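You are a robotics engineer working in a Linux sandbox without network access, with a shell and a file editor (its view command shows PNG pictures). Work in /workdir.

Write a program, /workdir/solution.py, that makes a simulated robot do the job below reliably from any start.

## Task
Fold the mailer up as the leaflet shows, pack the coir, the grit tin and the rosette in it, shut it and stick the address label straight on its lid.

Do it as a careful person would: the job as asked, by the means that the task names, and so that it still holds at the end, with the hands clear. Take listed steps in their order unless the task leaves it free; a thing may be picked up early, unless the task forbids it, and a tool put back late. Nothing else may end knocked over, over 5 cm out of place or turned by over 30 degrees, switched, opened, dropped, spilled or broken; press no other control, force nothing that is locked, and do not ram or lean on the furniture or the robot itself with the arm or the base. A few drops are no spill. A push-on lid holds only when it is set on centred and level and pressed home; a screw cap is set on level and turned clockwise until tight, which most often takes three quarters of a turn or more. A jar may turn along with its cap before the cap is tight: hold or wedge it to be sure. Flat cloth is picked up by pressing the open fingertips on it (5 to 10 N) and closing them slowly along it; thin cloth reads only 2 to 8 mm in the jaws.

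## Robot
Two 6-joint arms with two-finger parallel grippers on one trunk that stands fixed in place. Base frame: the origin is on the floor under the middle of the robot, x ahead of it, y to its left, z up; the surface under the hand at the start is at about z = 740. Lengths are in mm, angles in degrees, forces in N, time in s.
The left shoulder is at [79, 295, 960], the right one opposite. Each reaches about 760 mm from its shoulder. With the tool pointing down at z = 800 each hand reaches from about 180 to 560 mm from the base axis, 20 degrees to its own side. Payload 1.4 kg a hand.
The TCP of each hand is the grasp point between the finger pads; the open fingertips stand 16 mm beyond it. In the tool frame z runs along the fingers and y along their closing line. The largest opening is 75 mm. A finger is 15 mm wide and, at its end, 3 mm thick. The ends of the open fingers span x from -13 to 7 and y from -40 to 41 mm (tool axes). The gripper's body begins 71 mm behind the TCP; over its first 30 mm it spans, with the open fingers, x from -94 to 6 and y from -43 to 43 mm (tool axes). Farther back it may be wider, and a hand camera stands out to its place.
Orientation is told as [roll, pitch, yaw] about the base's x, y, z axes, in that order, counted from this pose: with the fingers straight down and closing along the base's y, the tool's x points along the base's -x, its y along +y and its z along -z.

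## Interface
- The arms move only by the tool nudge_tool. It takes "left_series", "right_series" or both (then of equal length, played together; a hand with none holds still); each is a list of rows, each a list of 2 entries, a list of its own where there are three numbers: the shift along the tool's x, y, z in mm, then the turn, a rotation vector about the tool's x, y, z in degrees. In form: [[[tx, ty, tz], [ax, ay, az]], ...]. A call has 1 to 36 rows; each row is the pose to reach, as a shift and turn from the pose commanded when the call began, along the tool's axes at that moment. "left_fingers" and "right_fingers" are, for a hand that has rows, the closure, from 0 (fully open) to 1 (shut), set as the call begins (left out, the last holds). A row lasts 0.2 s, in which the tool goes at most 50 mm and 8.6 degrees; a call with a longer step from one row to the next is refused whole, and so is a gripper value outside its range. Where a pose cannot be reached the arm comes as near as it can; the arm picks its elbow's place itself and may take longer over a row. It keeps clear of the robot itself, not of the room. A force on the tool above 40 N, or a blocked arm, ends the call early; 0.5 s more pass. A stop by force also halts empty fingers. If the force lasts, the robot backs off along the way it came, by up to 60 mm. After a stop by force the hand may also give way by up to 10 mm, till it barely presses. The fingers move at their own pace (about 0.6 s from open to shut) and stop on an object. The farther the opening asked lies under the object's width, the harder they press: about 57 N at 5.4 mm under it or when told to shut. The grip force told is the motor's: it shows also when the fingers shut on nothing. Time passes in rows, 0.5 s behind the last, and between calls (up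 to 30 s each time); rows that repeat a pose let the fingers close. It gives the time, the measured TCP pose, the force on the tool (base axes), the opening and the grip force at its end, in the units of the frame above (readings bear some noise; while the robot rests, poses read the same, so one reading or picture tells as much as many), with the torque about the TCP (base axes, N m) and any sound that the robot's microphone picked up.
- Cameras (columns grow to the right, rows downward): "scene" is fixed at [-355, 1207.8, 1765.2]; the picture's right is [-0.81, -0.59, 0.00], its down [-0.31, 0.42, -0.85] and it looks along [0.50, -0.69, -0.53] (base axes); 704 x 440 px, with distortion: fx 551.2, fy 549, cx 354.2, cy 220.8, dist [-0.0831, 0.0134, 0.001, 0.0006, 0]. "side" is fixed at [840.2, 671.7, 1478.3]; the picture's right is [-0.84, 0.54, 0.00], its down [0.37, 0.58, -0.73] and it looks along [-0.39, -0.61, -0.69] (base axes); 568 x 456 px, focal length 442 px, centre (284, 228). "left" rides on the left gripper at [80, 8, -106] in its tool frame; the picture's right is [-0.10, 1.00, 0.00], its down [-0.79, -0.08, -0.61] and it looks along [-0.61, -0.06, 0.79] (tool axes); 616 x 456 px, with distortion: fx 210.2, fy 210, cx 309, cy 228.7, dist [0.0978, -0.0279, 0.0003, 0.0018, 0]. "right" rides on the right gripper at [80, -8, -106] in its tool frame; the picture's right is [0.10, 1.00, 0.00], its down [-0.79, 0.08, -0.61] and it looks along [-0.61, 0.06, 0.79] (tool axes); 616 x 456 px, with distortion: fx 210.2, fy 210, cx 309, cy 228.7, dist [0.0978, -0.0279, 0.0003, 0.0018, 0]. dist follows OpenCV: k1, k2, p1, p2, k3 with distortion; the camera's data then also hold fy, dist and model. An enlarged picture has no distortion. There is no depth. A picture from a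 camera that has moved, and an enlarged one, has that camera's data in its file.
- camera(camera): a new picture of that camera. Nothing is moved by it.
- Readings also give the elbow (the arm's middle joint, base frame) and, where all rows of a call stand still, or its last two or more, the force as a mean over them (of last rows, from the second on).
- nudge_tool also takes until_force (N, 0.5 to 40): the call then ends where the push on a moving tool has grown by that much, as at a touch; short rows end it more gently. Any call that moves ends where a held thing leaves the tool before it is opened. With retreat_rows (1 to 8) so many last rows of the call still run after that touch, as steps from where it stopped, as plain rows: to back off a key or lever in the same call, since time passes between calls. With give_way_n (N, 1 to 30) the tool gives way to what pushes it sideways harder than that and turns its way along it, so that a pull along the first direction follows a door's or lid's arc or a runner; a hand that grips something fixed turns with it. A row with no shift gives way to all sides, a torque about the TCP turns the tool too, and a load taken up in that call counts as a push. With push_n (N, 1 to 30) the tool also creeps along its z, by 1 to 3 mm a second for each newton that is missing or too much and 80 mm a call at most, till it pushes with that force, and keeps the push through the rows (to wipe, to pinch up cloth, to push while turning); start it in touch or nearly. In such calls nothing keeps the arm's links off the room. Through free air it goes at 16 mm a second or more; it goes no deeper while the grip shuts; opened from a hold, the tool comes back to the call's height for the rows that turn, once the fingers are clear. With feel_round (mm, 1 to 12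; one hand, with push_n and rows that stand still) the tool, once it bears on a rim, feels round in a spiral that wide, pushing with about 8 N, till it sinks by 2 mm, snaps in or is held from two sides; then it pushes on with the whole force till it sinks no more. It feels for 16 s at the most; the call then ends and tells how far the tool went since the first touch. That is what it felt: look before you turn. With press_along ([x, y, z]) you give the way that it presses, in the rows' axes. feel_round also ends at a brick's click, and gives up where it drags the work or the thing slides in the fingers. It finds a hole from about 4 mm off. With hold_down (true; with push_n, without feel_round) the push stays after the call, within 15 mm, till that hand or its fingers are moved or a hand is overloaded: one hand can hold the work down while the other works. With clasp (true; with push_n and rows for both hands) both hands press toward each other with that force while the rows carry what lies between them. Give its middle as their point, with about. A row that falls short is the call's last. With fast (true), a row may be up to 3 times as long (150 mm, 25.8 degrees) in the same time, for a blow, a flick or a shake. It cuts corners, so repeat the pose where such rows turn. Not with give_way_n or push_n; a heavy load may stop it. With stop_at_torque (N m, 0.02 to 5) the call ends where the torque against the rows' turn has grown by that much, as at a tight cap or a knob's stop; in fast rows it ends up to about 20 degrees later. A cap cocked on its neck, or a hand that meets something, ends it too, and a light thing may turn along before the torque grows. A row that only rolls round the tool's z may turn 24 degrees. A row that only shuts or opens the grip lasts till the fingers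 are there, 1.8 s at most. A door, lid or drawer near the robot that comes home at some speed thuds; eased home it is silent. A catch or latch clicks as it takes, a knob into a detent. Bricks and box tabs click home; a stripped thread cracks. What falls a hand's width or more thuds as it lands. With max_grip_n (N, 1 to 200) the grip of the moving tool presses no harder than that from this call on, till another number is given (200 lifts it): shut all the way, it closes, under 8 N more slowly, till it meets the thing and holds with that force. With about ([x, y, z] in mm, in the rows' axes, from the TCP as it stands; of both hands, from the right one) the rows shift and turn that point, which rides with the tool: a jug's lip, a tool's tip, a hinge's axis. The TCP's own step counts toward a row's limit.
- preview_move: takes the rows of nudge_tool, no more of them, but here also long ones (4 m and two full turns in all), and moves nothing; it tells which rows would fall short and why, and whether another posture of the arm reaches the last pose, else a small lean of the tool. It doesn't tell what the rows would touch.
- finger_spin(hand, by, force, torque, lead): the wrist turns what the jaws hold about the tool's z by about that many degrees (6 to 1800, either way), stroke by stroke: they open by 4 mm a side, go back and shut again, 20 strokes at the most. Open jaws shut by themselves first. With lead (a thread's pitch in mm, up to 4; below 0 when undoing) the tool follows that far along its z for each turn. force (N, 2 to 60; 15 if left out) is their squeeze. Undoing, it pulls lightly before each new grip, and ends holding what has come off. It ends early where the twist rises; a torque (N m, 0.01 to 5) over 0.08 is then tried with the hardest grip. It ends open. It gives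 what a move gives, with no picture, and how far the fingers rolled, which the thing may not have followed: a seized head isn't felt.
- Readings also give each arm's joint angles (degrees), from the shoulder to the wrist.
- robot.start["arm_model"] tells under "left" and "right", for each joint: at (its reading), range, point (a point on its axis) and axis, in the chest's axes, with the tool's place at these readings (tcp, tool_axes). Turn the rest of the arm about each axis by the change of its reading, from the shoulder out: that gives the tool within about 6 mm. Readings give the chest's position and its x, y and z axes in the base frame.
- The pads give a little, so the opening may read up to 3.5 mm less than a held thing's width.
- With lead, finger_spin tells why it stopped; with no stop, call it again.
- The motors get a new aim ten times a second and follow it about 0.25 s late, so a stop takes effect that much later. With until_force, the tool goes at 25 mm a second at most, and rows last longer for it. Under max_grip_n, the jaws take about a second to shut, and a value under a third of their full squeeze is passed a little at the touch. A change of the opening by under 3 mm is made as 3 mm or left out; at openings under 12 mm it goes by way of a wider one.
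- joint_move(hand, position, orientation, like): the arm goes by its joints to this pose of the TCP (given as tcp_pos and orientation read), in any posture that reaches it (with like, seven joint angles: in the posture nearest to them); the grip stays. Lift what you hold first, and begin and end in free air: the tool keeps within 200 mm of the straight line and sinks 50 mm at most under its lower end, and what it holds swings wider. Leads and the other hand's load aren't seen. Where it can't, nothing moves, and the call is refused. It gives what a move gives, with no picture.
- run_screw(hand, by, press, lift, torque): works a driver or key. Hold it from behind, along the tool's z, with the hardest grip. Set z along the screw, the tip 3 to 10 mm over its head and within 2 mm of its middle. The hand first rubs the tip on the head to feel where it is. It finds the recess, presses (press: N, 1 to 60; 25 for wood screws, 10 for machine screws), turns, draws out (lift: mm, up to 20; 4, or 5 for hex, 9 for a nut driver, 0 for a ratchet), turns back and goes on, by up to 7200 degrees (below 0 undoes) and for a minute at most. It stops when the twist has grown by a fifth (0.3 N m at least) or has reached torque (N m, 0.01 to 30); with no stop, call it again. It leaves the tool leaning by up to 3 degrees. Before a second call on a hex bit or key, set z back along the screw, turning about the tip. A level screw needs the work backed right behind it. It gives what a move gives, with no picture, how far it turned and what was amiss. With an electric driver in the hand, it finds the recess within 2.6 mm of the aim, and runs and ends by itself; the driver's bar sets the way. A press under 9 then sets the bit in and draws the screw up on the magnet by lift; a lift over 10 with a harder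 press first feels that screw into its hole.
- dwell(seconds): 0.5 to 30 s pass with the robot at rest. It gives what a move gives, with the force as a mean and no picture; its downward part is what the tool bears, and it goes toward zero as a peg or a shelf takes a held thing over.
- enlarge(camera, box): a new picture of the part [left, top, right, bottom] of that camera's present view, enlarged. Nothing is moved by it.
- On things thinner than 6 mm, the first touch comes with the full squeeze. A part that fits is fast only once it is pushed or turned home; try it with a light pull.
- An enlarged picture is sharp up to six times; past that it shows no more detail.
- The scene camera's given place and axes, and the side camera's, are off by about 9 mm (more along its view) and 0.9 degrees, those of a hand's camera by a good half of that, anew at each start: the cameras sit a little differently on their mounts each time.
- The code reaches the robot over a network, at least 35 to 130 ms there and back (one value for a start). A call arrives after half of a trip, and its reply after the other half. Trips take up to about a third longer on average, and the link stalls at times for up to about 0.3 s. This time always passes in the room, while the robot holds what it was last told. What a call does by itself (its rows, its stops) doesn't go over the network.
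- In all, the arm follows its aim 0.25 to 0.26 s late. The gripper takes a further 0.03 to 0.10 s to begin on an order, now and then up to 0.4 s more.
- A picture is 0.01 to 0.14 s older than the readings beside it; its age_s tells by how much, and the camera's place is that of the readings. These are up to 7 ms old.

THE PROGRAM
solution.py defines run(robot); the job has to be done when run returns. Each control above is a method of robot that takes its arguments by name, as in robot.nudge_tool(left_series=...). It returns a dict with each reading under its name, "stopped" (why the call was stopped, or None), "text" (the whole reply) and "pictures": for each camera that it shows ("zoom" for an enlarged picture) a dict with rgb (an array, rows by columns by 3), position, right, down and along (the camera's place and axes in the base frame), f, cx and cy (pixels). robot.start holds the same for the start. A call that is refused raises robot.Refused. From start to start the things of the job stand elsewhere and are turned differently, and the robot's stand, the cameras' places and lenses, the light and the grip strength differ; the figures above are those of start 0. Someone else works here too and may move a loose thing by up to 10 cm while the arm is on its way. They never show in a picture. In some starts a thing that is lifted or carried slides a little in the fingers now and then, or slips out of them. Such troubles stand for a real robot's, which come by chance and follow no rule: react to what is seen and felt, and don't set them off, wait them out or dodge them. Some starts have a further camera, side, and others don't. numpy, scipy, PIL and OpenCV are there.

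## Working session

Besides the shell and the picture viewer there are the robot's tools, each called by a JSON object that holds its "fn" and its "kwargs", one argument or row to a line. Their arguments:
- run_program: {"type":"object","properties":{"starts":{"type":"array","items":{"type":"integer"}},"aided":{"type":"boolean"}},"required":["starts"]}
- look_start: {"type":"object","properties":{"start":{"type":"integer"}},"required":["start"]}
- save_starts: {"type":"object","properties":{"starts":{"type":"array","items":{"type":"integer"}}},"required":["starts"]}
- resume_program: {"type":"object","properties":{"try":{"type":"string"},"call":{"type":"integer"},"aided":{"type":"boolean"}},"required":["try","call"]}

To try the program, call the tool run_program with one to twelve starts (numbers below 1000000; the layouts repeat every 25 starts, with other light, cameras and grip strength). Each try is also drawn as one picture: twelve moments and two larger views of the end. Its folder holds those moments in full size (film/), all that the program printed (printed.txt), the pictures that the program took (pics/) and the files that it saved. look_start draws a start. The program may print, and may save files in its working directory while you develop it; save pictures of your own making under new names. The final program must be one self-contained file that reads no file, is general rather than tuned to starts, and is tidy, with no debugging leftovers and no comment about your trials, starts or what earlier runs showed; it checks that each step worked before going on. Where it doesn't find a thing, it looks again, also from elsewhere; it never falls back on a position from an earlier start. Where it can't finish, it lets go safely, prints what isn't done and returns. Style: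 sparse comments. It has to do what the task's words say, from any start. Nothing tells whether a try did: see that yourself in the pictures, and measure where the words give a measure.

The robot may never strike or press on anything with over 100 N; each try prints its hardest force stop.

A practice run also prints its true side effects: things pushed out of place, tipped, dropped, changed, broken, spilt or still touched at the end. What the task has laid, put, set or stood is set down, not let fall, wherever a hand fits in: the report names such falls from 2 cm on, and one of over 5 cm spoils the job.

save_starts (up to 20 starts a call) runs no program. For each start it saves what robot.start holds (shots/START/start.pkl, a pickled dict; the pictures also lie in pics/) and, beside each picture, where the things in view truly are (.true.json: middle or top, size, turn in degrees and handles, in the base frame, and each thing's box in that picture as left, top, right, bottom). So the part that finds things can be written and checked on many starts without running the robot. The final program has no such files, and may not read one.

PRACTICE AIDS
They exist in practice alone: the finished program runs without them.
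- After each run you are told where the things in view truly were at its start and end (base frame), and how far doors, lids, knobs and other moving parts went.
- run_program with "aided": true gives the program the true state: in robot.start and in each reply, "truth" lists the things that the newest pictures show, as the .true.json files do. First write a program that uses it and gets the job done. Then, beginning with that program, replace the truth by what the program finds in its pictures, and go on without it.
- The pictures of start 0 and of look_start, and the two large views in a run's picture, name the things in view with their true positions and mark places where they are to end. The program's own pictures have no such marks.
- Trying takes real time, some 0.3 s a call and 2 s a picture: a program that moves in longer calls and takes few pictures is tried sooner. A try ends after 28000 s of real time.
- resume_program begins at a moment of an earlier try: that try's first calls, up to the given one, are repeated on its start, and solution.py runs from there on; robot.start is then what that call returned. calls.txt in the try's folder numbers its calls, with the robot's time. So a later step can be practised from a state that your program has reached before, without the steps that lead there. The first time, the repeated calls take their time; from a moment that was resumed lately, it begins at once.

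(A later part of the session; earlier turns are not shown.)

```bash
cd /workdir && cat bot.py
```

```text
from see import *
import re
JOINTS=[0,1,3,4,5,6]
def lean(ahead=0,out=0):
    "Direction from fingertip to wrist for a lean away from the robot and outward."
    return unit([np.tan(np.radians(ahead)),np.tan(np.radians(out)),1])
def slant(rise,around): return vec(cd(rise)*sd(around),cd(rise)*cd(around),sd(rise))
def heading(c):
    "The camera's side of the hand: 0 is outward, -90 is toward the robot."
    return vec(sd(c),cd(c),0)
class Frame:
    "A place on the table. Each hand sees it mirrored: a runs away from the robot and b outward."
    def __init__(s,x,y,yaw):
        s.o=vec(x,y,TABLE); s.yaw=yaw; s.R=rv((0,0,yaw))
    def axes(s,h): return s.R*(1,SG[h],1)
    def __call__(s,h,tip,up=UP,cam=-90,at=TIP,pad=None):
        A=s.axes(h); T=axes(-A@up,A@(heading(cam) if np.isscalar(cam) else vec(*cam))); p=s.o+A@vec(*tip)-T@at
        if pad is not None: p=p-T[:,1]*np.sign(T[:,1]@A@vec(*pad))*norm(pad)
        return p,T
    def local(s,h,X): return s.axes(h).T@(X-s.o)
    def moved(s,a=0,b=0,turn=0): return Frame(*(s.o+s.R@(a,b,0))[:2],s.yaw+turn)
def reading(r,h):
    T=Rotation.from_euler('xyz',r[h+'_orientation'],degrees=True).as_matrix()@DOWN
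    return vec(*r[h+'_tcp_pos']),T,vec(*r[h+'_joint angles'])[JOINTS]
class Shot:
    "A hand's picture, with the camera's place in the tool's axes."
    def __init__(s,h,picture,r):
        s.h=h; s.cam=Cam(picture); p,T,s.q=reading(r,h); s.mount=T.T@(s.cam.o-p),T.T@s.cam.R
    def place(s,err):
        p,T=true_pose(s.h,s.q,err)
        return p+T@(s.mount[0]+err[12:15]),T@rv(err[15:])@s.mount[1]
    def view(s,err):
        s.cam.o,s.cam.R=s.place(err[s.h])
        return s.cam
def calibrate(sights,tips,blank):
    "Both arms' errors and the blank's place, from where each picture shows the blank and the fingertips."
    def unpack(z): return {L:z[:18]*SPREAD,R:z[18:36]*SPREAD},Mailer(blank.o+(*z[36:38]*30,0),rv(UP*z[38]*5)@blank.R)
    def misfit(z):
        err,box=unpack(z); out=[]
        for shot,o,Q in sights:
            o1,Q1=shot.place(err[shot.h]); d=np.r_[(box.o+box.R@(o+160*Q[:,2])-o1-160*Q1[:,2])/.9,np.degrees(cv2.Rodrigues(box.R@Q@Q1.T)[0][:,0])/.22]
            out+=list(d/np.sqrt(1+norm(d)/4))
        for shot,rays,points in tips:
            e=err[shot.h]; d=(points-shot.mount[0]-e[12:15])@rv(e[15:])@shot.mount[1]; d=(d[:,:2]/d[:,2:]-rays).ravel()*300
            out+=list(d/np.sqrt(1+norm(d)/4))
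        return np.r_[out,z]
    best=least_squares(misfit,np.zeros(39),method='lm',ftol=1e-4)
    return *unpack(best.x),norm(best.fun[:6*len(sights)].reshape(-1,6),1)
def sight(shot,box):
    return shot,box.R.T@(shot.cam.o-box.o),box.R.T@shot.cam.R
def tip_sight(shot,width):
    points=vec((6.2,-2-width/2,16),(6.2,2+width/2,16)) if width>10 else vec((5.9,0,16))
    cam=shot.cam; found=fingertips(cam,cam.px((points-shot.mount[0])@shot.mount[1]@cam.R.T+cam.o))
    return [] if found is None else [(shot,(cam.ray(found)@cam.R)[:,:2],points)]
class Failed(Exception):
    "A step did not work."
def need(fine,trouble):
    if not fine: raise Failed(trouble)
def lifted(pose,z): return pose[0]+UP*z,pose[1]
def drawn(pose,back): return pose[0]-pose[1][:,2]*back,pose[1]
def turned(pose,pivot,turn): return pivot+rv(turn)@(pose[0]-pivot),rv(turn)@pose[1]
def carried(pose,M,T): return T.o+T.R@M.R.T@(pose[0]-M.o),T.R@M.R.T@pose[1]
def block(*spans): return np.stack(np.meshgrid(*[np.linspace(a,b,int(b-a)//22+2) for a,b in spans]),-1).reshape(-1,3)
# The hand's fingers, body, camera and wrist, in the tool's axes.
HAND=np.concatenate([block((-26,7),(-8,8),(-10,16)),block((-55,7),(-22,22),(-52,-33)),block((-97,5),(-42,42),(-87,-58)),block((70,100),(-23,23),(-125,-95)),block((-110,-14),(-30,30),(-200,-140))])
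def off_trunk(p,T):
    P=HAND@T.T+p
    return (P[:,0]-np.minimum(162,155-.18*(P[:,2]-900))).min()
class Bot:
    "The two arms, commanded and read in true poses."
    def __init__(s,robot):
        s.robot=robot; s.last=robot.start; s.err={h:np.zeros(18) for h in SG}; s.cmd={}; s.pressed={}; s.stop=None; s.misfit=[]; s.seen={}; s.clicks=0; s.first=None
        s.sync(L,R)
    def call(s,name,**kw):
        r=getattr(s.robot,name)(**kw)
        if 'left_tcp_pos' in r: s.last=r
        s.clicks+=sum(line.count('click') for line in r['text'].split('\n') if line.startswith('heard'))
        return r
    def pose(s,h):
        p,T,q=reading(s.last,h); P,_,T0=fk(h,q); p1,T1=true_pose(h,q,s.err[h])
        return p+p1-P[6],T1@T0.T@T
    def tip(s,h,at=TIP):
        p,T=s.pose(h)
        return p+T@at
    def force(s,h): return vec(*s.last.get(h+'_mean force',s.last[h+'_wrist_force']))
    def width(s,h): return s.last[h+'_grip_width']
    def margin(s,h,*poses):
        "Roughly the degrees by which the poses keep off the joints' ends and the trunk."
        return min(min(ik(h,*pose)[1],off_trunk(*pose)/2+1) for pose in (read_pose(h,pose,s.err[h],1) for pose in poses))
    def sync(s,*hands):
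        for h in hands: s.cmd[h]=s.pose(h)
    def recalibrate(s,sights,tips,blank):
        s.err,blank,s.misfit=calibrate(sights,tips,blank); s.sync(L,R)
        return blank
    def level(s,h): s.cmd[h]=np.r_[s.cmd[h][0][:2],s.pose(h)[0][2]],s.cmd[h][1]
    def send(s,rows,jaws=None,along=None,**options):
        "Plays poses; tells whether all of them were played."
        for i in range(0,len(next(iter(rows.values()))),36):
            args=dict(options)
            for h in rows:
                p0,T0=read_pose(h,s.cmd[h],s.err[h]); poses=[read_pose(h,row,s.err[h]) for row in rows[h][i:i+36]]
                args[h+'_series']=[[(T0.T@(p-p0)).round(3).tolist(),logR(T0.T@T).round(3).tolist()] for p,T in poses]
                if jaws and h in jaws: args[h+'_fingers']=max(0,1-jaws[h]/75)
                if along is not None: args['press_along']=(s.cmd[h][1].T@unit(along)).round(4).tolist()
                s.cmd[h]=rows[h][i:i+36][-1]
            r=s.call('nudge_tool',**args); s.stop=r['stopped'] or ('out of reach' if 'out of reach' in r['text'] else None)
            if s.stop:
                s.sync(*rows); s.row=i+int((re.findall(r'row (\d+)',r['text']) or [1])[0])
                return False
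        return True
    def insist(s,ways,jaws=None,**options):
        "A move that goes on when card gives way between the fingers."
        for _ in range(3):
            if s.go(ways,jaws,**options) or 'left the tool' not in s.stop: break
    def go(s,ways,jaws=None,step=25,turn=6,rest=0,**options):
        "Moves the hands together through their lists of poses, and passes over those that are out of reach."
        ways={h:[s.cmd[h]]+(w if isinstance(w,list) else [w]) for h,w in ways.items()}; rows={h:[] for h in ways}; leg=[]
        for k in range(1,max(map(len,ways.values()))):
            legs={h:(w[min(k-1,len(w)-1)],w[min(k,len(w)-1)]) for h,w in ways.items()}
            n=1+int(max(max(norm(b[0]-a[0])/step,norm(logR(a[1].T@b[1]))/turn) for a,b in legs.values())); leg+=[k]*n
            for h,(a,b) in legs.items():
                d=logR(a[1].T@b[1]); rows[h]+=[(a[0]+(b[0]-a[0])*i/n,a[1]@rv(d*i/n)) for i in range(1,n+1)]
        if s.send({h:w+w[-1:]*rest for h,w in rows.items()},jaws,**options): return True
        k=leg[min(s.row,len(leg))-1]
        return s.stop=='out of reach' and k<leg[-1] and s.go({h:w[k+1:] or w[-1:] for h,w in ways.items()},jaws,step,turn,rest,**options)
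    def leave(s,h,way,**options):
        "A move that has to take a hand clear of the card."
        s.go({h:way},**options); end=way[-1] if isinstance(way,list) else way
        need(norm(s.pose(h)[0]-end[0])<40,'the '+h+' hand did not get clear')
    def travel(s,goals,jaws=None,step=35):
        "Nearly straight moves in free air on which the wrists turn as their joints do."
        def between(h,k):
            (p0,T0),(p1,T1)=s.cmd[h],goals[h]; P,_,T=fk(h,ik(h,p0,T0)[0]*(1-k)+ik(h,p1,T1)[0]*k); p=p0+(p1-p0)*k
            return p if s.margin(h,(p,T))>3 else P[6],T
        for _ in range(2):
            if s.go({h:[between(h,k) for k in (.25,.5,.75)]+[goals[h]] for h in goals},jaws,step,8,1): return s.settle(*goals,tries=1,tol=7)
            if s.stop!='out of reach' and 'left the tool' not in s.stop: break
        need(all(norm(s.cmd[h][0]-p)<15 for h,(p,T) in goals.items()),'a hand did not get through: '+s.stop)
    def reaches(s,h,pose):
        p0,T0=read_pose(h,s.cmd[h],s.err[h]); q0,q1=ik(h,p0,T0)[0],ik(h,*read_pose(h,pose,s.err[h]))[0]
        rows=[fk(h,q0+(q1-q0)*k) for k in (.25,.5,.75,1)]
        text=s.call('preview_move',**{h+'_series':[[(T0.T@(P[6]-p0)).tolist(),logR(T0.T@T).tolist()] for P,_,T in rows]})['text']
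        return 'row 4' not in text
    def shift(s,ways,jaws=None,**options):
        return s.send({h:[(s.cmd[h][0]+d,s.cmd[h][1]) for d in ds] for h,ds in ways.items()},jaws,**options)
    def jaws(s,h,width,rows=2,**options): return s.shift({h:[0*UP]*rows},{h:width},**options)
    def settle(s,*hands,tries=2,tol=1.2):
        "Takes out what a hand in free air stands off its command."
        goal=dict(s.cmd)
        for _ in range(tries):
            off={h:goal[h][0]-s.pose(h)[0] for h in hands}
            if max(map(norm,off.values()))<tol: break
            if not s.shift({h:[d*min(.8,12/(norm(d)+1e-9))]*2 for h,d in off.items()}): return
        s.cmd.update(goal)
    def turn(s,h,axis,angle,at,step=3,**options):
        p,T=s.cmd[h]; n=int(abs(angle)/step)+1
        return s.send({h:[turned((p,T),p+T@at,axis*angle*min(1,i/n)) for i in range(1,n+2)]},**options)
    def feel(s,h,force=8):
        "Lowers the hand till it stands on something."
        for rows in (5,3,3,3,3,3):
            z=s.tip(h)[2]; s.shift({h:[0*UP]*rows},push_n=force,along=-UP)
            if z-s.tip(h)[2]<1 or s.force(h)[2]>force+1: break
        s.level(h)
    def hold(s,h,force=22):
        s.feel(h); s.pressed[h]=0*UP; more=force-8
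        for _ in range(3):
            d=give(h,s.pose(h),-UP*more,TIP); n=int(norm(d)/8)+1; s.pressed[h]=s.pressed[h]+d
            s.shift({h:[d*min(1,i/n) for i in range(1,n+2)]}); more=force+2-s.force(h)[2]
            if more<5: break
    def unhold(s,h,away=50*UP):
        d=-s.pressed.pop(h,0*UP); s.shift({h:[d/2,d,d]+[d+away*i/3 for i in (1,2,3,3)]}); s.sync(h)
    @property
    def place(s): return Frame(*s.box.o[:2],np.degrees(np.arctan2(-s.box.R[0,1],s.box.R[1,1])))
    def expect(s,place=None,**angles):
        "Tells the model of the mailer what has been done to it."
        if place: s.box=Mailer(place.o,place.R,s.box.A)
        s.box.A.update({n.replace('_',' '):a for n,a in angles.items()})
    def shot(s,h):
        r=s.call('camera',camera=h)
        return Shot(h,r['pictures'][h],s.last)
def give(h,pose,force,at):
    "How far the command has to lead for a fingertip to push with this force."
    P,A,T=fk(h,ik(h,*pose)[0]); J=np.cross(A,(P[6]+T@at-P[:6])/1000).T
    return 1000*J@(J.T@force/STIFFNESS)
def lead(h,pose,force,at=EDGE): return pose[0]+give(h,pose,force,at),pose[1]
```

```bash
cd /workdir && cat eye.py; cat dev.py
```

```text
from bot import *
VIEWS=[((-20,120,130),(-10,10),-90),((30,130,110),(-5,20),0),((-40,130,110),(-35,10),-45),((20,120,120),(-25,15),-160),((70,130,130),(-4,5),-60),((-50,130,120),(-5,38),-90)]
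def parked(h): return vec(300,SG[h]*300,930),DOWN
def park(B,*hands,jaws=None):
    B.go({h:lifted(B.cmd[h],max(0,890-B.cmd[h][0][2])) for h in hands},step=35)
    B.travel({h:parked(h) for h in hands},jaws)
def seen(found): return found[2]>40 and found[1]>.27*found[2]
def fit_blank(cam,blank):
    "The blank as a badly known camera sees it."
    spread=about(blank,cam.o,8,3); best=fit(cam,blank,spread)
    for u,v in [(1,0),(-1,0),(0,1),(0,-1),(1,1),(-1,-1),(1,-1),(-1,1)]:
        if best[1]>max(30,.36*best[2]): break
        best=max(best,fit(cam,moved(blank,spread[:,3:]@(cam.R@(u,v,0))*1.2),spread),key=lambda f:f[1])
    return best
def find_blank(B):
    cams=[B.shot(h).view(B.err) for h in SG]+[Cam(B.call('camera',camera='scene')['pictures']['scene'])]
    found=[(fit(cam,guess,about(guess,cam.o,8,2)),guess) for cam in cams for guess in blank_guesses(cam)]
    best,guess=max(found,key=lambda f:f[0][1])
    print('blank',guess.o,best[1:])  #D
    return guess if seen(best) else None
def survey(B):
    "Finds the flat blank and learns from pictures of it how far the arms' readings are off."
    park(B,L,R,jaws={L:75,R:75}); tips=[t for h in SG for t in tip_sight(B.shot(h),B.width(h))]
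    for attempt in range(4):
        blank=find_blank(B)
        if blank is None:
            B.travel({h:(vec(260+40*attempt,SG[h]*(150+30*attempt),980),DOWN) for h in SG}); continue
        W=Frame(np.clip(blank.o[0],350,400),np.clip(blank.o[1],-30,50),0); sights=[]
        for i in range(len(VIEWS)):
            views={L:VIEWS[i],R:VIEWS[i-2]}
            B.travel({h:W(h,tip,lean(*up),cam) for h,(tip,up,cam) in views.items()},{L:0,R:0})
            for h in SG:
                shot=B.shot(h); tips+=tip_sight(shot,0); found=fit_blank(shot.view(B.err),blank)
                print(h,i,'%.0f/%d'%found[1:],end=' ')  #D
                if seen(found): sights.append(sight(shot,found[0]))
            if sights: blank=B.recalibrate(sights,tips,blank)
        good={h:sum(s.h==h and e<4 for (s,_,_),e in zip(sights,B.misfit)) for h in SG}
        print(good,B.misfit)  #D
        if min(good.values())>3 and sum(good.values())>=len(sights)-1: return blank
        B.err={h:np.zeros(18) for h in SG}; B.sync(L,R); park(B,L,R)
    raise Failed('the blank was not found')
def lookout(M,h):
    p,T=Frame(*M.o[:2],np.clip(M.yaw*SG[h],-8,16)*SG[h])(h,(-55,215,170),lean(-8,20))
    return p+(max(0,14-off_trunk(p,T)),0,0),T
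def search(cam,box,tilt,loose):
    "Tries places all around the one where the mailer was."
    guesses=[moved(box,np.r_[x,y,0,0,0,turn,np.zeros(len(NAMES)-1)]) for x in range(-110,111,22) for y in range(-110,111,22) for turn in (-20,-10,0,10,20) if x*x+y*y<125**2]
    rough=[fit(cam,guess,about(guess,guess.o,10,4)[:,[0,1,5]],(7,3.5)) for guess in guesses]
    return max((follow(cam,f[0],5,tilt,**loose) for f in sorted(rough,key=lambda f:.2*f[2]-f[1])[:4]),key=lambda f:f[1])
def look(B,h,shift=8,tilt=0,free=True,**loose):
    "Brings the model of the mailer up to date from a hand's picture; a free hand may look from elsewhere."
    if not tilt: B.expect(B.place)
    for attempt in range(3):
        cam=B.shot(h).view(B.err); box,share,_=follow(cam,B.box,shift,tilt,**loose)
        B.judge(h,cam,shift,tilt,loose,box,share)  #D
        if share<.3: box,share,_=max((box,share,_),search(cam,B.box,tilt,loose),key=lambda f:f[1])
        if share>=.27:
            B.box=box
            return B.place
        if not free: break
        B.go({h:lifted(B.cmd[h],max(0,900-B.cmd[h][0][2]))}); B.travel({h:lifted(lookout(B.place.moved(-25*attempt),h),25*attempt)})
    raise Failed('the mailer is not to be seen as it should be')
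def glance(B,h,shift,**loose):
    "A look from a hand that is at work, which leaves the model as it is if little is seen."
    cam=B.shot(h).view(B.err); box,share,_=follow(cam,B.box,shift,**loose)
    B.judge(h,cam,shift,0,loose,box,share)  #D
    if share>=.27: B.box=box
    return B.place
def approach(B,h,pose,jaws=None,**spread):
    "Goes to a pose by the mailer and looks from there, till the mailer is seen to stay put."
    for _ in range(4):
        goal=pose(B.place); B.travel({h:goal},None if jaws is None else {h:jaws}); M=look(B,h,**spread)
        if norm(pose(M)[0]-B.cmd[h][0])<25: return M
    raise Failed('the mailer does not stay put')
def review(B,h,jaws=None,**spread): return approach(B,h,lambda M:lookout(M,h),jaws,**spread)
ROOM=Frame(0,0,0)
FOOT={'coir':9,'grit tin':9,'rosette':9,'label':75}
def spy(cam,name,foot,near=None,within=135):
    "The thing's place in this picture, or None."
    found=[(misfit,v) for misfit,v in find(cam,name,TABLE+foot) if misfit<(4.5 if name=='rosette' else 2.4)]
    if near is not None: found=[(misfit+norm(v[:2]-near.o[:2])/80,v) for misfit,v in found if norm(v[:2]-near.o[:2])<within]
    return Frame(*min(found,key=lambda f:f[0])[1]) if found else None
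def scout(B,h,*names):
    "Looks over a hand's side of the table, from one place after another, till the things are found."
    missing=list(names)
    for x,y,pitch in ((390,390,20),(280,390,-8),(440,300,10),(370,490,25),(330,380,0),(430,260,25),(270,270,-8),(460,420,30),(260,480,-8)):
        B.travel({h:ROOM(h,(x,y,195),lean(-pitch,0))},{h:0}); cam=B.shot(h).view(B.err)
        for name in list(missing):
            place=spy(cam,name,FOOT[name],B.seen.get(name),300)
            B.judge_thing(name,place,cam)  #D
            if place: B.seen[name]=place; missing.remove(name)
        if not missing: return
    raise Failed('not found: '+', '.join(missing))
def close_in(B,h,name,pose,jaws):
    "Goes to a pose by a thing and looks from there, till the thing is seen to stay put."
    for _ in range(5):
        was=B.seen[name]; B.travel({h:pose(was)},{h:jaws}); cam=B.shot(h).view(B.err); place=spy(cam,name,FOOT[name],was)
        B.judge_thing(name,place,cam)  #D
        if place is None: B.go({h:lifted(B.cmd[h],max(0,900-B.cmd[h][0][2]))}); scout(B,h,name); continue
        B.seen[name]=place
        if norm(place.o-was.o)<25: return place
    raise Failed('the '+name+' does not stay put')
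def obstacles(B):
    "The feeder, the board and the goods as blocks: each one's place, half length, half width and height."
    row=B.seen['rosette'].o-B.seen['coir'].o; board=Frame(*B.seen['grit tin'].o[:2],np.degrees(np.arctan2(row[1],row[0])))
    return [(B.seen['label'].moved(38),(60,59,77)),(board,(130,50,9)),(board,(110,32,42))]
import sys, pickle, glob, os, traceback
from bot import *
from PIL import Image
np.set_printoptions(precision=1,suppress=True,linewidth=200)
FULL={'front':'front wall','back':'back wall','lid':'lid','tuck':'tuck flap'}
for k in SG: FULL.update({k+' '+a:k+' '+b for a,b in [('front ear',)*2,('back ear',)*2,('wing','lid wing'),('outer','outer wall'),('top','wall top'),('inner','inner wall')]})
def extra(r): return [l for l in r['text'].split('\n') if l and not l.startswith(('left_','right_','chest','time_s','left joints','right joints','head pan'))]
def short(n): return n if ' ' not in n else n[0].upper()+(''.join(w[0] for w in n.split()[1:]) if 'ear' in n else n.split()[1][:3])
def true_things(th,X=lambda p:p):
    def rim(c,yaw,a,b,z): return [X(vec(*c[:2],0)+rv(UP*yaw)@(u*a/2,v*b/2,740+z)) for u in np.linspace(-1,1,9) for v in np.linspace(-1,1,9) if max(abs(u),abs(v))==1]
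    t=th['address label']; P=rim(t['centre']+rv(UP*(t['yaw']+90))[:,0]*37.7,t['yaw'],120,118,77)
    t=th['grit tin']; P+=rim(t['centre'],t['yaw'],100,260,9)+rim(t['centre'],t['yaw'],60,215,42)
    return np.array(P)
class Dev(Bot):
    n=0; clicks=0; gauge=None; seen={}; done='second_side'
    def __init__(s,robot):
        s.th={}; s.note(robot.start); super().__init__(robot)
    def note(s,r):
        for t in r.get('truth',[]): s.th[t['name']]=t
        if r.get('truth'):
            s.fresh={t['name'] for t in r['truth']}
            if 'mailer' not in s.fresh and 'mailer' in s.th:
                Q,t=Mailer((0,0,0),np.eye(3),s.angles()).panels(); A,Bq=[],[]
                for n in ('front','back','left outer','right outer','lid'):
                    if 'mailer '+FULL[n] in s.fresh:
                        P=np.array(PARTS[n][3]); i=NAMES.index(n); A.append(complex(*(Q[i]@(*(P.min(0)+P.max(0))/2,0)+t[i])[:2])); Bq.append(complex(*s.th['mailer '+FULL[n]]['centre'][:2]))
                if len(A)>1 and np.std(A)>25:
                    A,Bq=np.array(A),np.array(Bq); k=((Bq-Bq.mean())*np.conj(A-A.mean())).sum(); k/=abs(k); c=Bq.mean()-k*A.mean()
                    s.th['mailer']=dict(s.th['mailer'],centre=[c.real,c.imag,741],yaw=np.degrees(np.angle(k))-90,tilt=0)
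    def call(s,name,**kw):
        s.n+=1; r=super().call(name,**kw); s.note(r)
        if name=='preview_move': return r
        f=sys._getframe(1)
        while f.f_back and f.f_code.co_filename.endswith(('bot.py','dev.py')): via=f.f_code.co_name; f=f.f_back
        notes=[e[:6]+'..'+e[e.find('(row'):][:90] if 'out of reach' in e else e[:110] for e in extra(r) if 'stops so far' not in e and (name not in ('camera','enlarge') or 'heard' in e)]
        hands=[h for h in SG if h+'_series' in kw]
        if hands or notes:
            T=s.truth() if s.gauge else Frame(380,0,0); out='%d %s:%d %s'%(s.n,f.f_code.co_name,f.f_lineno,via[:4])
            for h in hands: out+=' %s %d %d %d F %d %d %d w%.3g'%(h[0].upper(),*T.local(h,s.tip(h)).round(),*(T.axes(h).T@s.force(h)).round(),round(s.width(h),1))
            if s.gauge:
                if not hasattr(s,'told'): s.told={}
                now=s.angles()|{'x':T.o[0],'y':T.o[1],'yaw':T.yaw,'tilt':s.th['mailer']['tilt']}
                for n,a in now.items():
                    if abs(a-s.told.get(n,0))>=2: s.told[n]=a; out+=' %s=%.0f'%(short(n),a)
            t=s.th.get('address label')
            if t and 'address label' in s.fresh and s.gauge and f.f_code.co_name in ('peel','stick','press','dab'):
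                F=s.seen['label'] if f.f_code.co_name=='peel' else T; now='lab %d %d %d r%.0f t%.0f %s'%(*F.local(L,s.X(t['centre'])),t['yaw']+90-F.yaw,t['tilt'],t.get('foot_top_z',''))
                if now!=getattr(s,'lab',''): s.lab=now; out+=' '+now
            print(out,*['!! '+e for e in notes])
        return r
    def judge(s,h,cam,shift,tilt,loose,box,share):
        true=s.model() if s.gauge else box; f=sys._getframe(2)
        while f.f_code.co_filename.endswith('eye.py'): f=f.f_back
        os.makedirs('looks',exist_ok=True); pickle.dump((h,cam.rgb,cam.o,cam.R,cam.f,cam.c,cam.dist,s.box,shift,tilt,loose,true,[n for n,f in FULL.items() if 'mailer '+f in s.fresh]),open('looks/%03d.pkl'%s.n,'wb'))
        print('%d %s:%d LOOK %s q%.2f err %d %d r%.1f t%.0f'%(s.n,f.f_code.co_name,f.f_lineno,h[0].upper(),share,*(true.R.T@(box.o-true.o))[:2].round(),logR(true.R.T@box.R)[2],norm(logR(true.R.T@box.R)[:2])),' '.join('%s=%.0f/%.0f%s'%(short(n),box.A[n],true.A[n],'' if 'mailer '+FULL[n] in s.fresh else '?') for n in NAMES[1:] if loose.get(n.replace(' ','_'),0)>3 or abs(box.A[n]-true.A[n])>6 and 'mailer '+FULL[n] in s.fresh))
    def judge_thing(s,name,place,cam):
        t=s.th.get('address label' if name=='label' else name); os.makedirs('looks',exist_ok=True); pickle.dump((name,cam.rgb,cam.o,cam.R,cam.f,cam.c,cam.dist,t and s.X(t['centre'])),open('looks/%03d%s.pkl'%(s.n,name[0]),'wb'))
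        if place is None or t is None: return print(s.n,'SPY',name,place and place.o[:2])
        print(s.n,'SPY',name,'err',(place.o-s.X(t['centre']))[:2].round(1),'r%.1f'%((place.yaw-t['yaw']-90*(name=='label')-logR(s.gauge[0])[2]+90)%180-90) if name in ('coir','label') else '',t['centre'],t['tilt'])
    def true_things(s):
        import t1
        here=os.getcwd(); os.chdir('/workdir'); th=t1.things(int(here.split('start')[-1])%25); os.chdir(here)
        return true_things(th,s.X)
    def set_gauge(s,box):
        if 'mailer' not in s.th: return
        m=s.th['mailer']; Q=box.R@rv((0,0,-m['yaw']-90)); s.gauge=Q,box.o-Q@(*m['centre'][:2],740); print('gauge',box.o[:2]-m['centre'][:2],logR(Q)[2].round(1))
    def X(s,p): return s.gauge[0]@p+s.gauge[1] if s.gauge else vec(*p)
    def truth(s):
        m=s.th['mailer']; return Frame(*s.X(m['centre'])[:2],m['yaw']+90+logR(s.gauge[0])[2])
    def angles(s): return {n:s.th['mailer '+f]['now'] for n,f in FULL.items() if 'mailer '+f in s.th}
    def st(s,M,tag,h,*names,at=TIP,side=None):
        if 'mailer' not in s.th: return print(tag,h[0],M.local(h,s.tip(h,at)).round(),'F',s.force(h).round(),'w%.0f'%s.width(h))
        T=s.truth(); d=M.R.T@(T.o-M.o); full=lambda n:'mailer '+FULL.get(n,FULL.get((side or h)+' '+n))
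        A=' '.join('%s=%s'%(''.join(w[0] for w in n.split()) if ' ' in n else n[:3],'%.0f'%s.th[full(n)]['now'] if full(n) in s.fresh else '?') for n in names)
        print(tag,h[0],M.local(h,s.tip(h,at)).round().astype(int),'F',(M.axes(h).T@s.force(h)).round().astype(int),'w%.0f'%s.width(h),A,'M %.0f %.0f r%.0f t%.0f'%(*d[:2],T.yaw-M.yaw,s.th['mailer']['tilt']))
    def all(s): print('  ALL',' | '.join(f"{n} {a:.0f}" for n,a in s.angles().items() if abs(a)>2),'| M',s.truth().o[:2],'%.0f'%s.truth().yaw)
    def pic(s,cam,name=None):
        p=s.call('camera',camera=cam)['pictures'][cam]
        if name: Image.fromarray(p['rgb']).save(name+'.png')
        return p
    def zoom(s,cam,X,w,name):
        if not hasattr(s,'cams'): s.cams={}
        if cam not in s.cams: s.cams[cam]=Cam(s.pic(cam))
        c=s.cams[cam].px(X); H,W=s.cams[cam].rgb.shape[:2]; h=w*H/W; x=np.clip(c[0],w,W-w); y=np.clip(c[1],h,H-h)
        Image.fromarray(s.call('enlarge',camera=cam,box=[int(x-w),int(y-h),int(x+w),int(y+h)])['pictures']['zoom']['rgb']).save(name+'.png')
    def model(s):
        T=s.truth(); m=s.th['mailer']; box=Mailer(T.o,T.R,s.angles())
        if m['tilt'] or any(s.th.get(k,{'centre':[0,0,0]})['centre'][2]>746 for k in ('mailer','mailer front wall') if k in s.fresh and s.th[k].get('now',0)<3):
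            def off(v):
                b=Mailer(T.o+v[:3],T.R@rv(v[3:]),box.A); Q,t=b.panels(); out=[]
                for n,f in [('base',0),*FULL.items()]:
                    k='mailer '+f if f else 'mailer'
                    if k in s.fresh and n.split()[-1] in ('base','front','back','outer','inner','top'):
                        P=np.array(PARTS[n][3]); i=NAMES.index(n); out+=list(Q[i]@(*(P.min(0)+P.max(0))/2,0)+t[i]-s.X(s.th[k]['centre']))
                return np.r_[out,v*.05]
            v=least_squares(off,np.zeros(6)).x; box=Mailer(T.o+v[:3],T.R@rv(v[3:]),box.A)
        return box
    def keep(s,h,tag):
        shot=s.shot(h); pickle.dump((shot.h,shot.cam.rgb,*shot.place(s.err[h]),s.model(),[n for n,f in FULL.items() if 'mailer '+f in s.fresh]),open('/workdir/keep/%s_%s.pkl'%(os.getcwd().split('/')[-1][:3]+'%d'%s.last['time_s'],tag),'wb'))
    def keep_label(s,h,tag):
        cam=s.shot(h).view(s.err); Image.fromarray(cam.rgb).save(tag+'.png'); t=s.th['address label']
        pickle.dump((cam.rgb,cam.o,cam.R,cam.f,cam.c,cam.dist,s.pose(R),s.grip,s.box,s.model(),s.X(t['centre']),t),open('/workdir/keep/label_%s_%s.pkl'%(os.getcwd().split('/')[-1][:3],tag),'wb'))
    def __getstate__(s): return {k:v for k,v in s.__dict__.items() if k!='robot'}
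def key(r): return '/workdir/ck/%.1f_%.1f_%.1f.pkl'%(r['time_s'],*r['left_tcp_pos'][:2])
def mark(B,stage):
    B.stage=stage; os.makedirs('/workdir/ck',exist_ok=True); pickle.dump(B,open(key(B.last),'wb')); print('== %s /%d t=%.0f'%(stage,B.n,B.last['time_s']))
def begin(robot):
    sys.stdout=open('log.txt','w',buffering=1)
    if robot.start['time_s']==0: B=Dev(robot); B.stage=None; return B
    now=vec(robot.start['time_s'],*robot.start['left_tcp_pos'][:2]); far=lambda f: round(norm((vec(*map(float,f.split('/')[-1][:-4].split('_')))-now)*(.5,1,1)),2)
    fs=[f for f in glob.glob('/workdir/ck/*.pkl') if far(f)<3]
    if not fs:
        f=max([f for f in glob.glob('/workdir/ck/*.pkl') if float(f.split('/')[-1].split('_')[0])<now[0]],key=os.path.getmtime); print('older',f)
        B=pickle.load(open(f,'rb')); B.robot=robot; B.last=robot.start; B.note(robot.start); B.sync(L,R); return B
    B=pickle.load(open(min(fs,key=far),'rb')); B.robot=robot; return B
def play(robot,steps,until=None,first=None,tries=2):
    import job
    B=begin(robot); flat=[(f.__name__,g) for g,fs in steps.items() for f in fs]; names=[n for n,g in flat]
    if B.stage=='end': B.stage=B.done and names[names.index(B.done)+1]
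    if first: B.stage=first
    i=names.index(B.stage) if B.stage else 0; fails={}
    while i<len(flat):
        n,g=flat[i]; mark(B,n)
        if n==until: return
        try: getattr(job,n)(B); B.done=n; i+=1
        except Exception as e:
            if not isinstance(e,Failed): print('CRASH',traceback.format_exc()[-700:])
            print('FAILED',n,e); B.all(); fails[g]=fails.get(g,0)+1
            for h in SG: B.pic(h,'z%d%s'%(sum(fails.values()),h[0]))
            try:
                job.release(B)
                if fails[g]>=tries: return print('GAVE UP')
                if B.first: job.take_stock(B)
            except Exception as e: return print('FAILED stock',e)
            i=names.index(steps[g][0].__name__)
    mark(B,'end')
```

```bash
cd /workdir && ./bs 176; for s in 27 29 30; do echo "######## $s"; W=150 ./sg 176_start$s first_side | grep -n "roll\|seat\|FAILED\|ALL" | head -32; done
```

```text
## 176_start25 == first_side /195 t=367 stops:0 short:0
    r=s.call('nudge_tool',**args); s.stop=r['stopped'] or ('out of reach' if 'out of reach' in r['text'] else None)
  File "/workdir/dev.py", line 31, in call
    s.n+=1; r=super().call(name,**kw); s.note(r)
              ~~~~~~~~~~~~^^^^^^^^^^^
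## 176_start27 == first_side /318 t=554 stops:1 short:0
    r=s.call('nudge_tool',**args); s.stop=r['stopped'] or ('out of reach' if 'out of reach' in r['text'] else None)
  File "/workdir/dev.py", line 31, in call
    s.n+=1; r=super().call(name,**kw); s.note(r)
              ~~~~~~~~~~~~^^^^^^^^^^^
## 176_start29 == first_side /185 t=367 stops:1 short:6
    r=s.call('nudge_tool',**args); s.stop=r['stopped'] or ('out of reach' if 'out of reach' in r['text'] else None)
  File "/workdir/dev.py", line 31, in call
    s.n+=1; r=super().call(name,**kw); s.note(r)
              ~~~~~~~~~~~~^^^^^^^^^^^
## 176_start30 == first_side /258 t=485 stops:0 short:4
FAILED second_ears the left back ear does not stay in
  ALL front 88 | back 92 | lid -12 | left back ear 6 | right front ear 90 | right back ear 90 | right wing 3 | M [402.3 -71.9] 3
    r=s.call('nudge_tool',**args); s.stop=r['stopped'] or ('out of reach' if 'out of reach' in r['text'] else None)
  File "/workdir/dev.py", line 31, in call
    s.n+=1; r=super().call(name,**kw); s.note(r)
              ~~~~~~~~~~~~^^^^^^^^^^^
## 176_start31 == second_side /230 t=414 stops:1 short:5
    r=s.call('nudge_tool',**args); s.stop=r['stopped'] or ('out of reach' if 'out of reach' in r['text'] else None)
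  File "/workdir/dev.py", line 31, in call
    s.n+=1; r=super().call(name,**kw); s.note(r)
              ~~~~~~~~~~~~^^^^^^^^^^^
## 176_start32 == second_side /265 t=522 stops:2 short:1
FAILED first_ears the left front ear does not stay in
  ALL front 95 | back 84 | lid -24 | left front ear 41 | left back ear 91 | right back ear -34 | M [366.8   6.7] 1
    r=s.call('nudge_tool',**args); s.stop=r['stopped'] or ('out of reach' if 'out of reach' in r['text'] else None)
  File "/workdir/dev.py", line 31, in call
    s.n+=1; r=super().call(name,**kw); s.note(r)
              ~~~~~~~~~~~~^^^^^^^^^^^
## 176_start33 == end /539 t=922 stops:0 short:4
## 176_start34 == pack /479 t=821 stops:0 short:2
FAILED pack not packed: coir, grit tin
  ALL front 89 | back 90 | lid -16 | left front ear 90 | left back ear 90 | left wing 2 | left outer 90 | left top 87 | left inner 92 | right front ear 90 | right back ear 90 | right outer 90 | right top 79 | right inner 100 | M [401.4  10.9] -0
--
FAILED pack not packed: coir, grit tin
  ALL front 89 | back 90 | lid -16 | left front ear 90 | left back ear 90 | left wing 2 | left outer 90 | left top 87 | left inner 92 | right front ear 90 | right back ear 90 | right outer 90 | right top 79 | right inner 100 | M [401.4  10.9] -0
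## 176_start35 == end /606 t=1040 stops:0 short:2
## 176_start37 == second_side /219 t=406 stops:1 short:0
    r=s.call('nudge_tool',**args); s.stop=r['stopped'] or ('out of reach' if 'out of reach' in r['text'] else None)
  File "/workdir/dev.py", line 31, in call
    s.n+=1; r=super().call(name,**kw); s.note(r)
              ~~~~~~~~~~~~^^^^^^^^^^^
## 176_start45 == second_side /244 t=442 stops:0 short:0
    r=s.call('nudge_tool',**args); s.stop=r['stopped'] or ('out of reach' if 'out of reach' in r['text'] else None)
  File "/workdir/dev.py", line 31, in call
    s.n+=1; r=super().call(name,**kw); s.note(r)
              ~~~~~~~~~~~~^^^^^^^^^^^
## 176_start49 == pack /504 t=913 stops:0 short:11
FAILED pack a hand did not get through: out of reach
  ALL front 89 | back 91 | lid -20 | tuck 10 | left front ear 90 | left back ear 90 | left wing -16 | left outer 90 | left top 78 | left inner 102 | right front ear 90 | right back ear 90 | right wing 2 | right outer 90 | right top 81 | right inner 98 | M [ 347.9 -295.6] 49
--
FAILED pack a hand did not get through: out of reach
  ALL front 90 | back 91 | lid 13 | left front ear 90 | left back ear 90 | left outer 90 | left top 78 | left inner 102 | right front ear 90 | right back ear 90 | right wing 2 | right outer 90 | right top 81 | right inner 98 | M [ 345.9 -297.6] 48
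######## 27
12:329 roll:252 go R -31 136 86 F 0 0 4 w75 Rtop=16 Rinn=3
13:330 roll:252 go R -34 108 71 F -2 5 4 w75 Rout=90 Rtop=37 Rinn=11
14:331 roll:255 go R -32 92 41 F -3 2 5 w75 Rtop=89
15:332 roll:257 insi R -26 83 45 F 0 1 -2 w60.3 Rtop=93 x=353 yaw=6
16:333 roll:257 insi R -23 82 33 F -2 3 5 w51.5 Rinn=35 y=38
17:334 roll:257 insi R -22 83 19 F -2 2 3 w45.8 Rinn=54
18:335 roll:257 insi R -25 92 21 F 3 -5 -3 w32 Rinn=66
19:336 roll:257 insi R -26 95 28 F 4 -5 -4 w18.9 Rtop=78 Rinn=92 y=32
20:337 seat:263 go R -22 99 21 F -2 -3 7 w18.9 Lfe=94 Lbe=96 Rtop=74 Rinn=98 x=365 y=41 yaw=13
21:338 seat:263 sett R -22 100 26 F -5 -8 1 w19.1 x=372 yaw=15
22:339 seat:263 sett R -21 100 26 F -1 -12 1 w19.1
23:340 seat:263 jaws R -21 100 26 F -2 -11 2 w19.1
24:341 seat:268 jaws R -12 102 26 F -2 -8 0 w25.3 x=368 y=34 tilt=3
25:342 seat:270 jaws R -10 104 26 F 0 -5 0 w31.7 Rinn=100 x=365
26:343 seat:270 leav R -31 107 98 F -1 3 -2 w31.5 Lfe=91 Lbe=92 Rfe=85 Rbe=85 Rout=51 Rtop=54 Rinn=58 x=355 y=23 yaw=7
34:351 roll:254 LOOK R q0.54 err -1 1 r-0.3 t0 Lout=-1/5 Rtop=43/54 Rinn=69/58
35:352 roll:254 go R -10 88 51 F -3 2 3 w75 Rout=54 x=353
36:353 roll:255 go R -8 93 35 F 0 -2 5 w75 Rfe=82 Rout=46 Rtop=56 Rinn=62 tilt=1
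37:354 roll:257 insi R -7 87 37 F 0 0 0 w63.2 Rfe=97 Rout=54 Rtop=23 Rinn=95 y=28
38:355 roll:257 insi R -6 84 31 F -5 7 8 w61.2 Lfe=98 Lbe=98 Rfe=132 Rbe=137 Rout=65 Rtop=-3 Rinn=118 y=44
39:356 roll:257 insi R -6 90 17 F -6 6 18 w64.6 front=88 Lbe=100 Rfe=149 Rbe=88 Rout=74 Rtop=7 Rinn=106 y=51 yaw=10
40:357 roll:257 insi R -7 91 18 F -1 -5 5 w64.6 y=47
41:358 roll:257 insi R -6 90 24 F 1 -7 0 w64.6 Lbe=97 Rfe=147 x=356 y=35
42:359 seat:263 go R 3 91 19 F -13 -7 29 w64.4 Lfe=94 x=363 y=40 yaw=12
43:360 seat:263 sett R 3 93 23 F -7 -14 9 w64.4 Rfe=144 Rtop=9 x=372
44:361 seat:263 sett R 3 96 26 F -5 -16 6 w64.4 Rout=68 x=374 y=35 tilt=3
45:362 seat:263 jaws R 13 117 24 F -5 -8 4 w66 Lbe=94 Rfe=138 Rbe=85 Rout=49 Rtop=29 Rinn=91 x=365 y=30
46:363 seat:268 jaws R 27 138 24 F -1 -1 3 w72 Rfe=114 Rbe=83 Rout=36 Rtop=32 Rinn=84 x=359 y=33 yaw=9 tilt=1
######## 29
12:196 roll:252 go R -36 133 86 F 1 0 4 w75.1 Rout=90 Rtop=5 Rinn=4
13:197 roll:252 go R -39 107 68 F -5 7 5 w74.8 Rtop=47 Rinn=11
14:198 roll:255 go R -36 89 38 F -2 4 6 w75.1 Rtop=97 Rinn=9
15:199 roll:257 insi R -31 82 39 F -1 2 -1 w60.3 Rinn=17
16:200 roll:257 insi R -29 82 28 F -4 5 5 w50.2 Rtop=99 Rinn=37
17:201 roll:257 insi R -28 84 18 F -3 5 5 w45.2 Rinn=50
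18:202 roll:257 insi R -26 90 16 F 3 -4 -2 w30.4 Rinn=63 x=373 y=131 yaw=2
19:203 roll:257 insi R -25 97 23 F 3 -6 -5 w18.8 Rtop=76 Rinn=95 y=129
20:204 seat:263 go R -19 99 21 F -3 0 7 w18.8 Lfe=90 Rtop=73 Rinn=99 x=388 y=132 yaw=6 tilt=3
21:205 seat:263 sett R -20 100 24 F -9 3 4 w19.4 x=396 yaw=8
22:206 seat:263 sett R -19 100 24 F -6 -2 3 w19.4
23:207 seat:263 jaws R -19 100 24 F -5 -1 3 w19.4
24:208 seat:268 jaws R -6 102 25 F -4 0 1 w25.5 Rinn=97 x=389
25:209 seat:270 jaws R -1 104 25 F 0 -2 1 w31.6 Rtop=77 Rinn=94 y=130 yaw=6
26:210 seat:270 leav R -25 103 99 F 0 1 -2 w31.6 Rfe=85 Rout=52 Rtop=57 Rinn=57 x=377 yaw=2 tilt=1
30:214 roll:254 LOOK R q0.47 err 0 -1 r-0.8 t0 Rtop=44/57 Rinn=69/57
31:215 roll:254 go R -8 85 63 F -4 5 3 w74.5 Rfe=88 Rout=79
32:216 roll:255 go R -11 94 37 F 0 0 4 w74.5 Rfe=84 Rout=48 Rinn=60
33:217 roll:257 insi R -11 88 38 F 0 2 -6 w62.9 Rfe=98 Rbe=99 Rout=53 Rtop=22 Rinn=96
34:218 roll:257 insi R -11 83 32 F -6 12 5 w61.5 Lfe=93 Lbe=94 Rfe=130 Rbe=144 Rout=65 Rtop=-1 Rinn=117 y=139 yaw=4
35:219 roll:257 insi R -10 81 22 F -7 13 9 w64.4 Rfe=88 Rbe=160 Rout=79 Rtop=2 Rinn=108 y=144
36:220 roll:257 insi R -8 82 24 F 2 -1 1 w64.4 x=374 y=137
37:221 roll:257 insi R -7 81 29 F 2 -6 0 w64.4 Lfe=91 Lbe=91 y=127
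38:222 seat:263 go R -2 84 26 F -8 0 13 w63.8 x=393 y=133 yaw=6 tilt=3
39:223 seat:263 sett R -1 85 28 F -7 -9 8 w63.8 Rtop=0 x=399 y=131
40:224 seat:263 sett R -2 88 29 F -5 -12 6 w63.8 Rbe=157 x=404 tilt=5
41:225 seat:263 jaws R 3 103 27 F -6 -6 4 w66.4 Rbe=137 Rout=65 Rtop=19 Rinn=98 x=399 y=129 yaw=8 tilt=3
42:226 seat:268 jaws R 19 128 25 F -4 1 3 w72.5 Rfe=84 Rbe=118 Rout=46 Rtop=32 Rinn=81 x=389 yaw=6
######## 30
12:269 roll:252 go L -20 135 89 F 0 0 4 w74.9 Lout=88 Ltop=5 Linn=4 yaw=3
13:270 roll:252 go L -25 108 74 F -3 7 4 w74.6 Lout=90 Ltop=29 Linn=13
14:271 roll:255 go L -22 90 43 F 0 3 5 w74.9 Ltop=86 Linn=10
15:272 roll:257 insi L -16 82 44 F 0 1 -2 w60.2 Ltop=97 y=-80
16:273 roll:257 insi L -16 80 33 F -3 4 4 w52.2 Ltop=100 Linn=28
17:274 roll:257 insi L -15 80 21 F -2 4 3 w46.1 Linn=46 y=-77
18:275 roll:257 insi L -15 88 21 F 3 -5 -3 w32 Linn=58 x=399 y=-74
19:276 roll:257 insi L -14 94 27 F 2 -2 -4 w19.2 Ltop=80 Linn=89
20:277 seat:263 go L -14 98 23 F -3 -1 6 w18.9 Ltop=78 Linn=93 Rfe=89 x=418 yaw=-3
21:278 seat:263 sett L -15 98 25 F -9 -1 5 w18.9 x=426 yaw=-5 tilt=3
22:279 seat:263 sett L -14 99 25 F -6 -5 6 w18.9 x=428 y=-77
23:280 seat:263 jaws L -14 99 25 F -6 -5 5 w18.6
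24:281 seat:268 jaws L 6 100 25 F -3 -2 4 w25 x=416 y=-71 yaw=-2
25:282 seat:270 jaws L 10 101 26 F -1 -2 2 w31 Ltop=80 Linn=89 Rbe=89 x=414 tilt=1
26:283 seat:270 leav L -13 97 99 F 1 0 -4 w31 Lfe=86 Lout=51 Ltop=57 Linn=54 x=404 yaw=2
30:287 roll:254 LOOK L q0.50 err 0 1 r0.6 t0 Ltop=44/57 Linn=67/54
31:288 roll:254 go L -12 87 63 F -4 4 2 w74.9 Lout=72
32:289 roll:255 go L -11 94 43 F -1 -1 5 w74.9 Lout=56 Ltop=60 Linn=56
33:290 roll:257 insi L -9 93 47 F -1 2 -3 w63.4 Lfe=98 Lbe=100 Lout=61 Ltop=7 Linn=110 Rfe=93 Rbe=93 x=406 y=-82
34:291 roll:257 insi L -11 89 44 F -6 12 15 w61.4 Lfe=128 Lbe=131 Lout=67 Ltop=-9 Linn=124 Rfe=95 Rbe=95 x=412 y=-92 yaw=-2
35:292 roll:257 insi L -12 85 35 F -10 14 24 w66.2 Lfe=147 Lbe=149 Lout=77 Ltop=2 Linn=110 x=416 y=-96
36:293 roll:257 insi L -8 87 37 F -1 -1 18 w66.2 y=-93
37:294 roll:257 insi L -8 86 39 F -1 -3 7 w66.2 x=413 y=-83
38:295 seat:263 go L -2 90 35 F -15 -1 29 w65.9 Rfe=91 Rbe=92 x=422 yaw=-5
39:296 seat:263 sett L 0 91 36 F -17 -7 27 w65.6 x=425
40:297 seat:263 sett L 2 90 37 F -17 -9 25 w64.6 Ltop=-2 Linn=113 y=-81
41:298 seat:263 jaws L 11 109 25 F -7 -5 11 w66.9 Lfe=87 Lbe=87 Lout=59 Ltop=23 Linn=94 x=421 y=-74 yaw=-3
42:299 seat:268 jaws L 18 129 19 F -2 -1 4 w73 Lout=44 Ltop=32 Linn=86 x=414
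```

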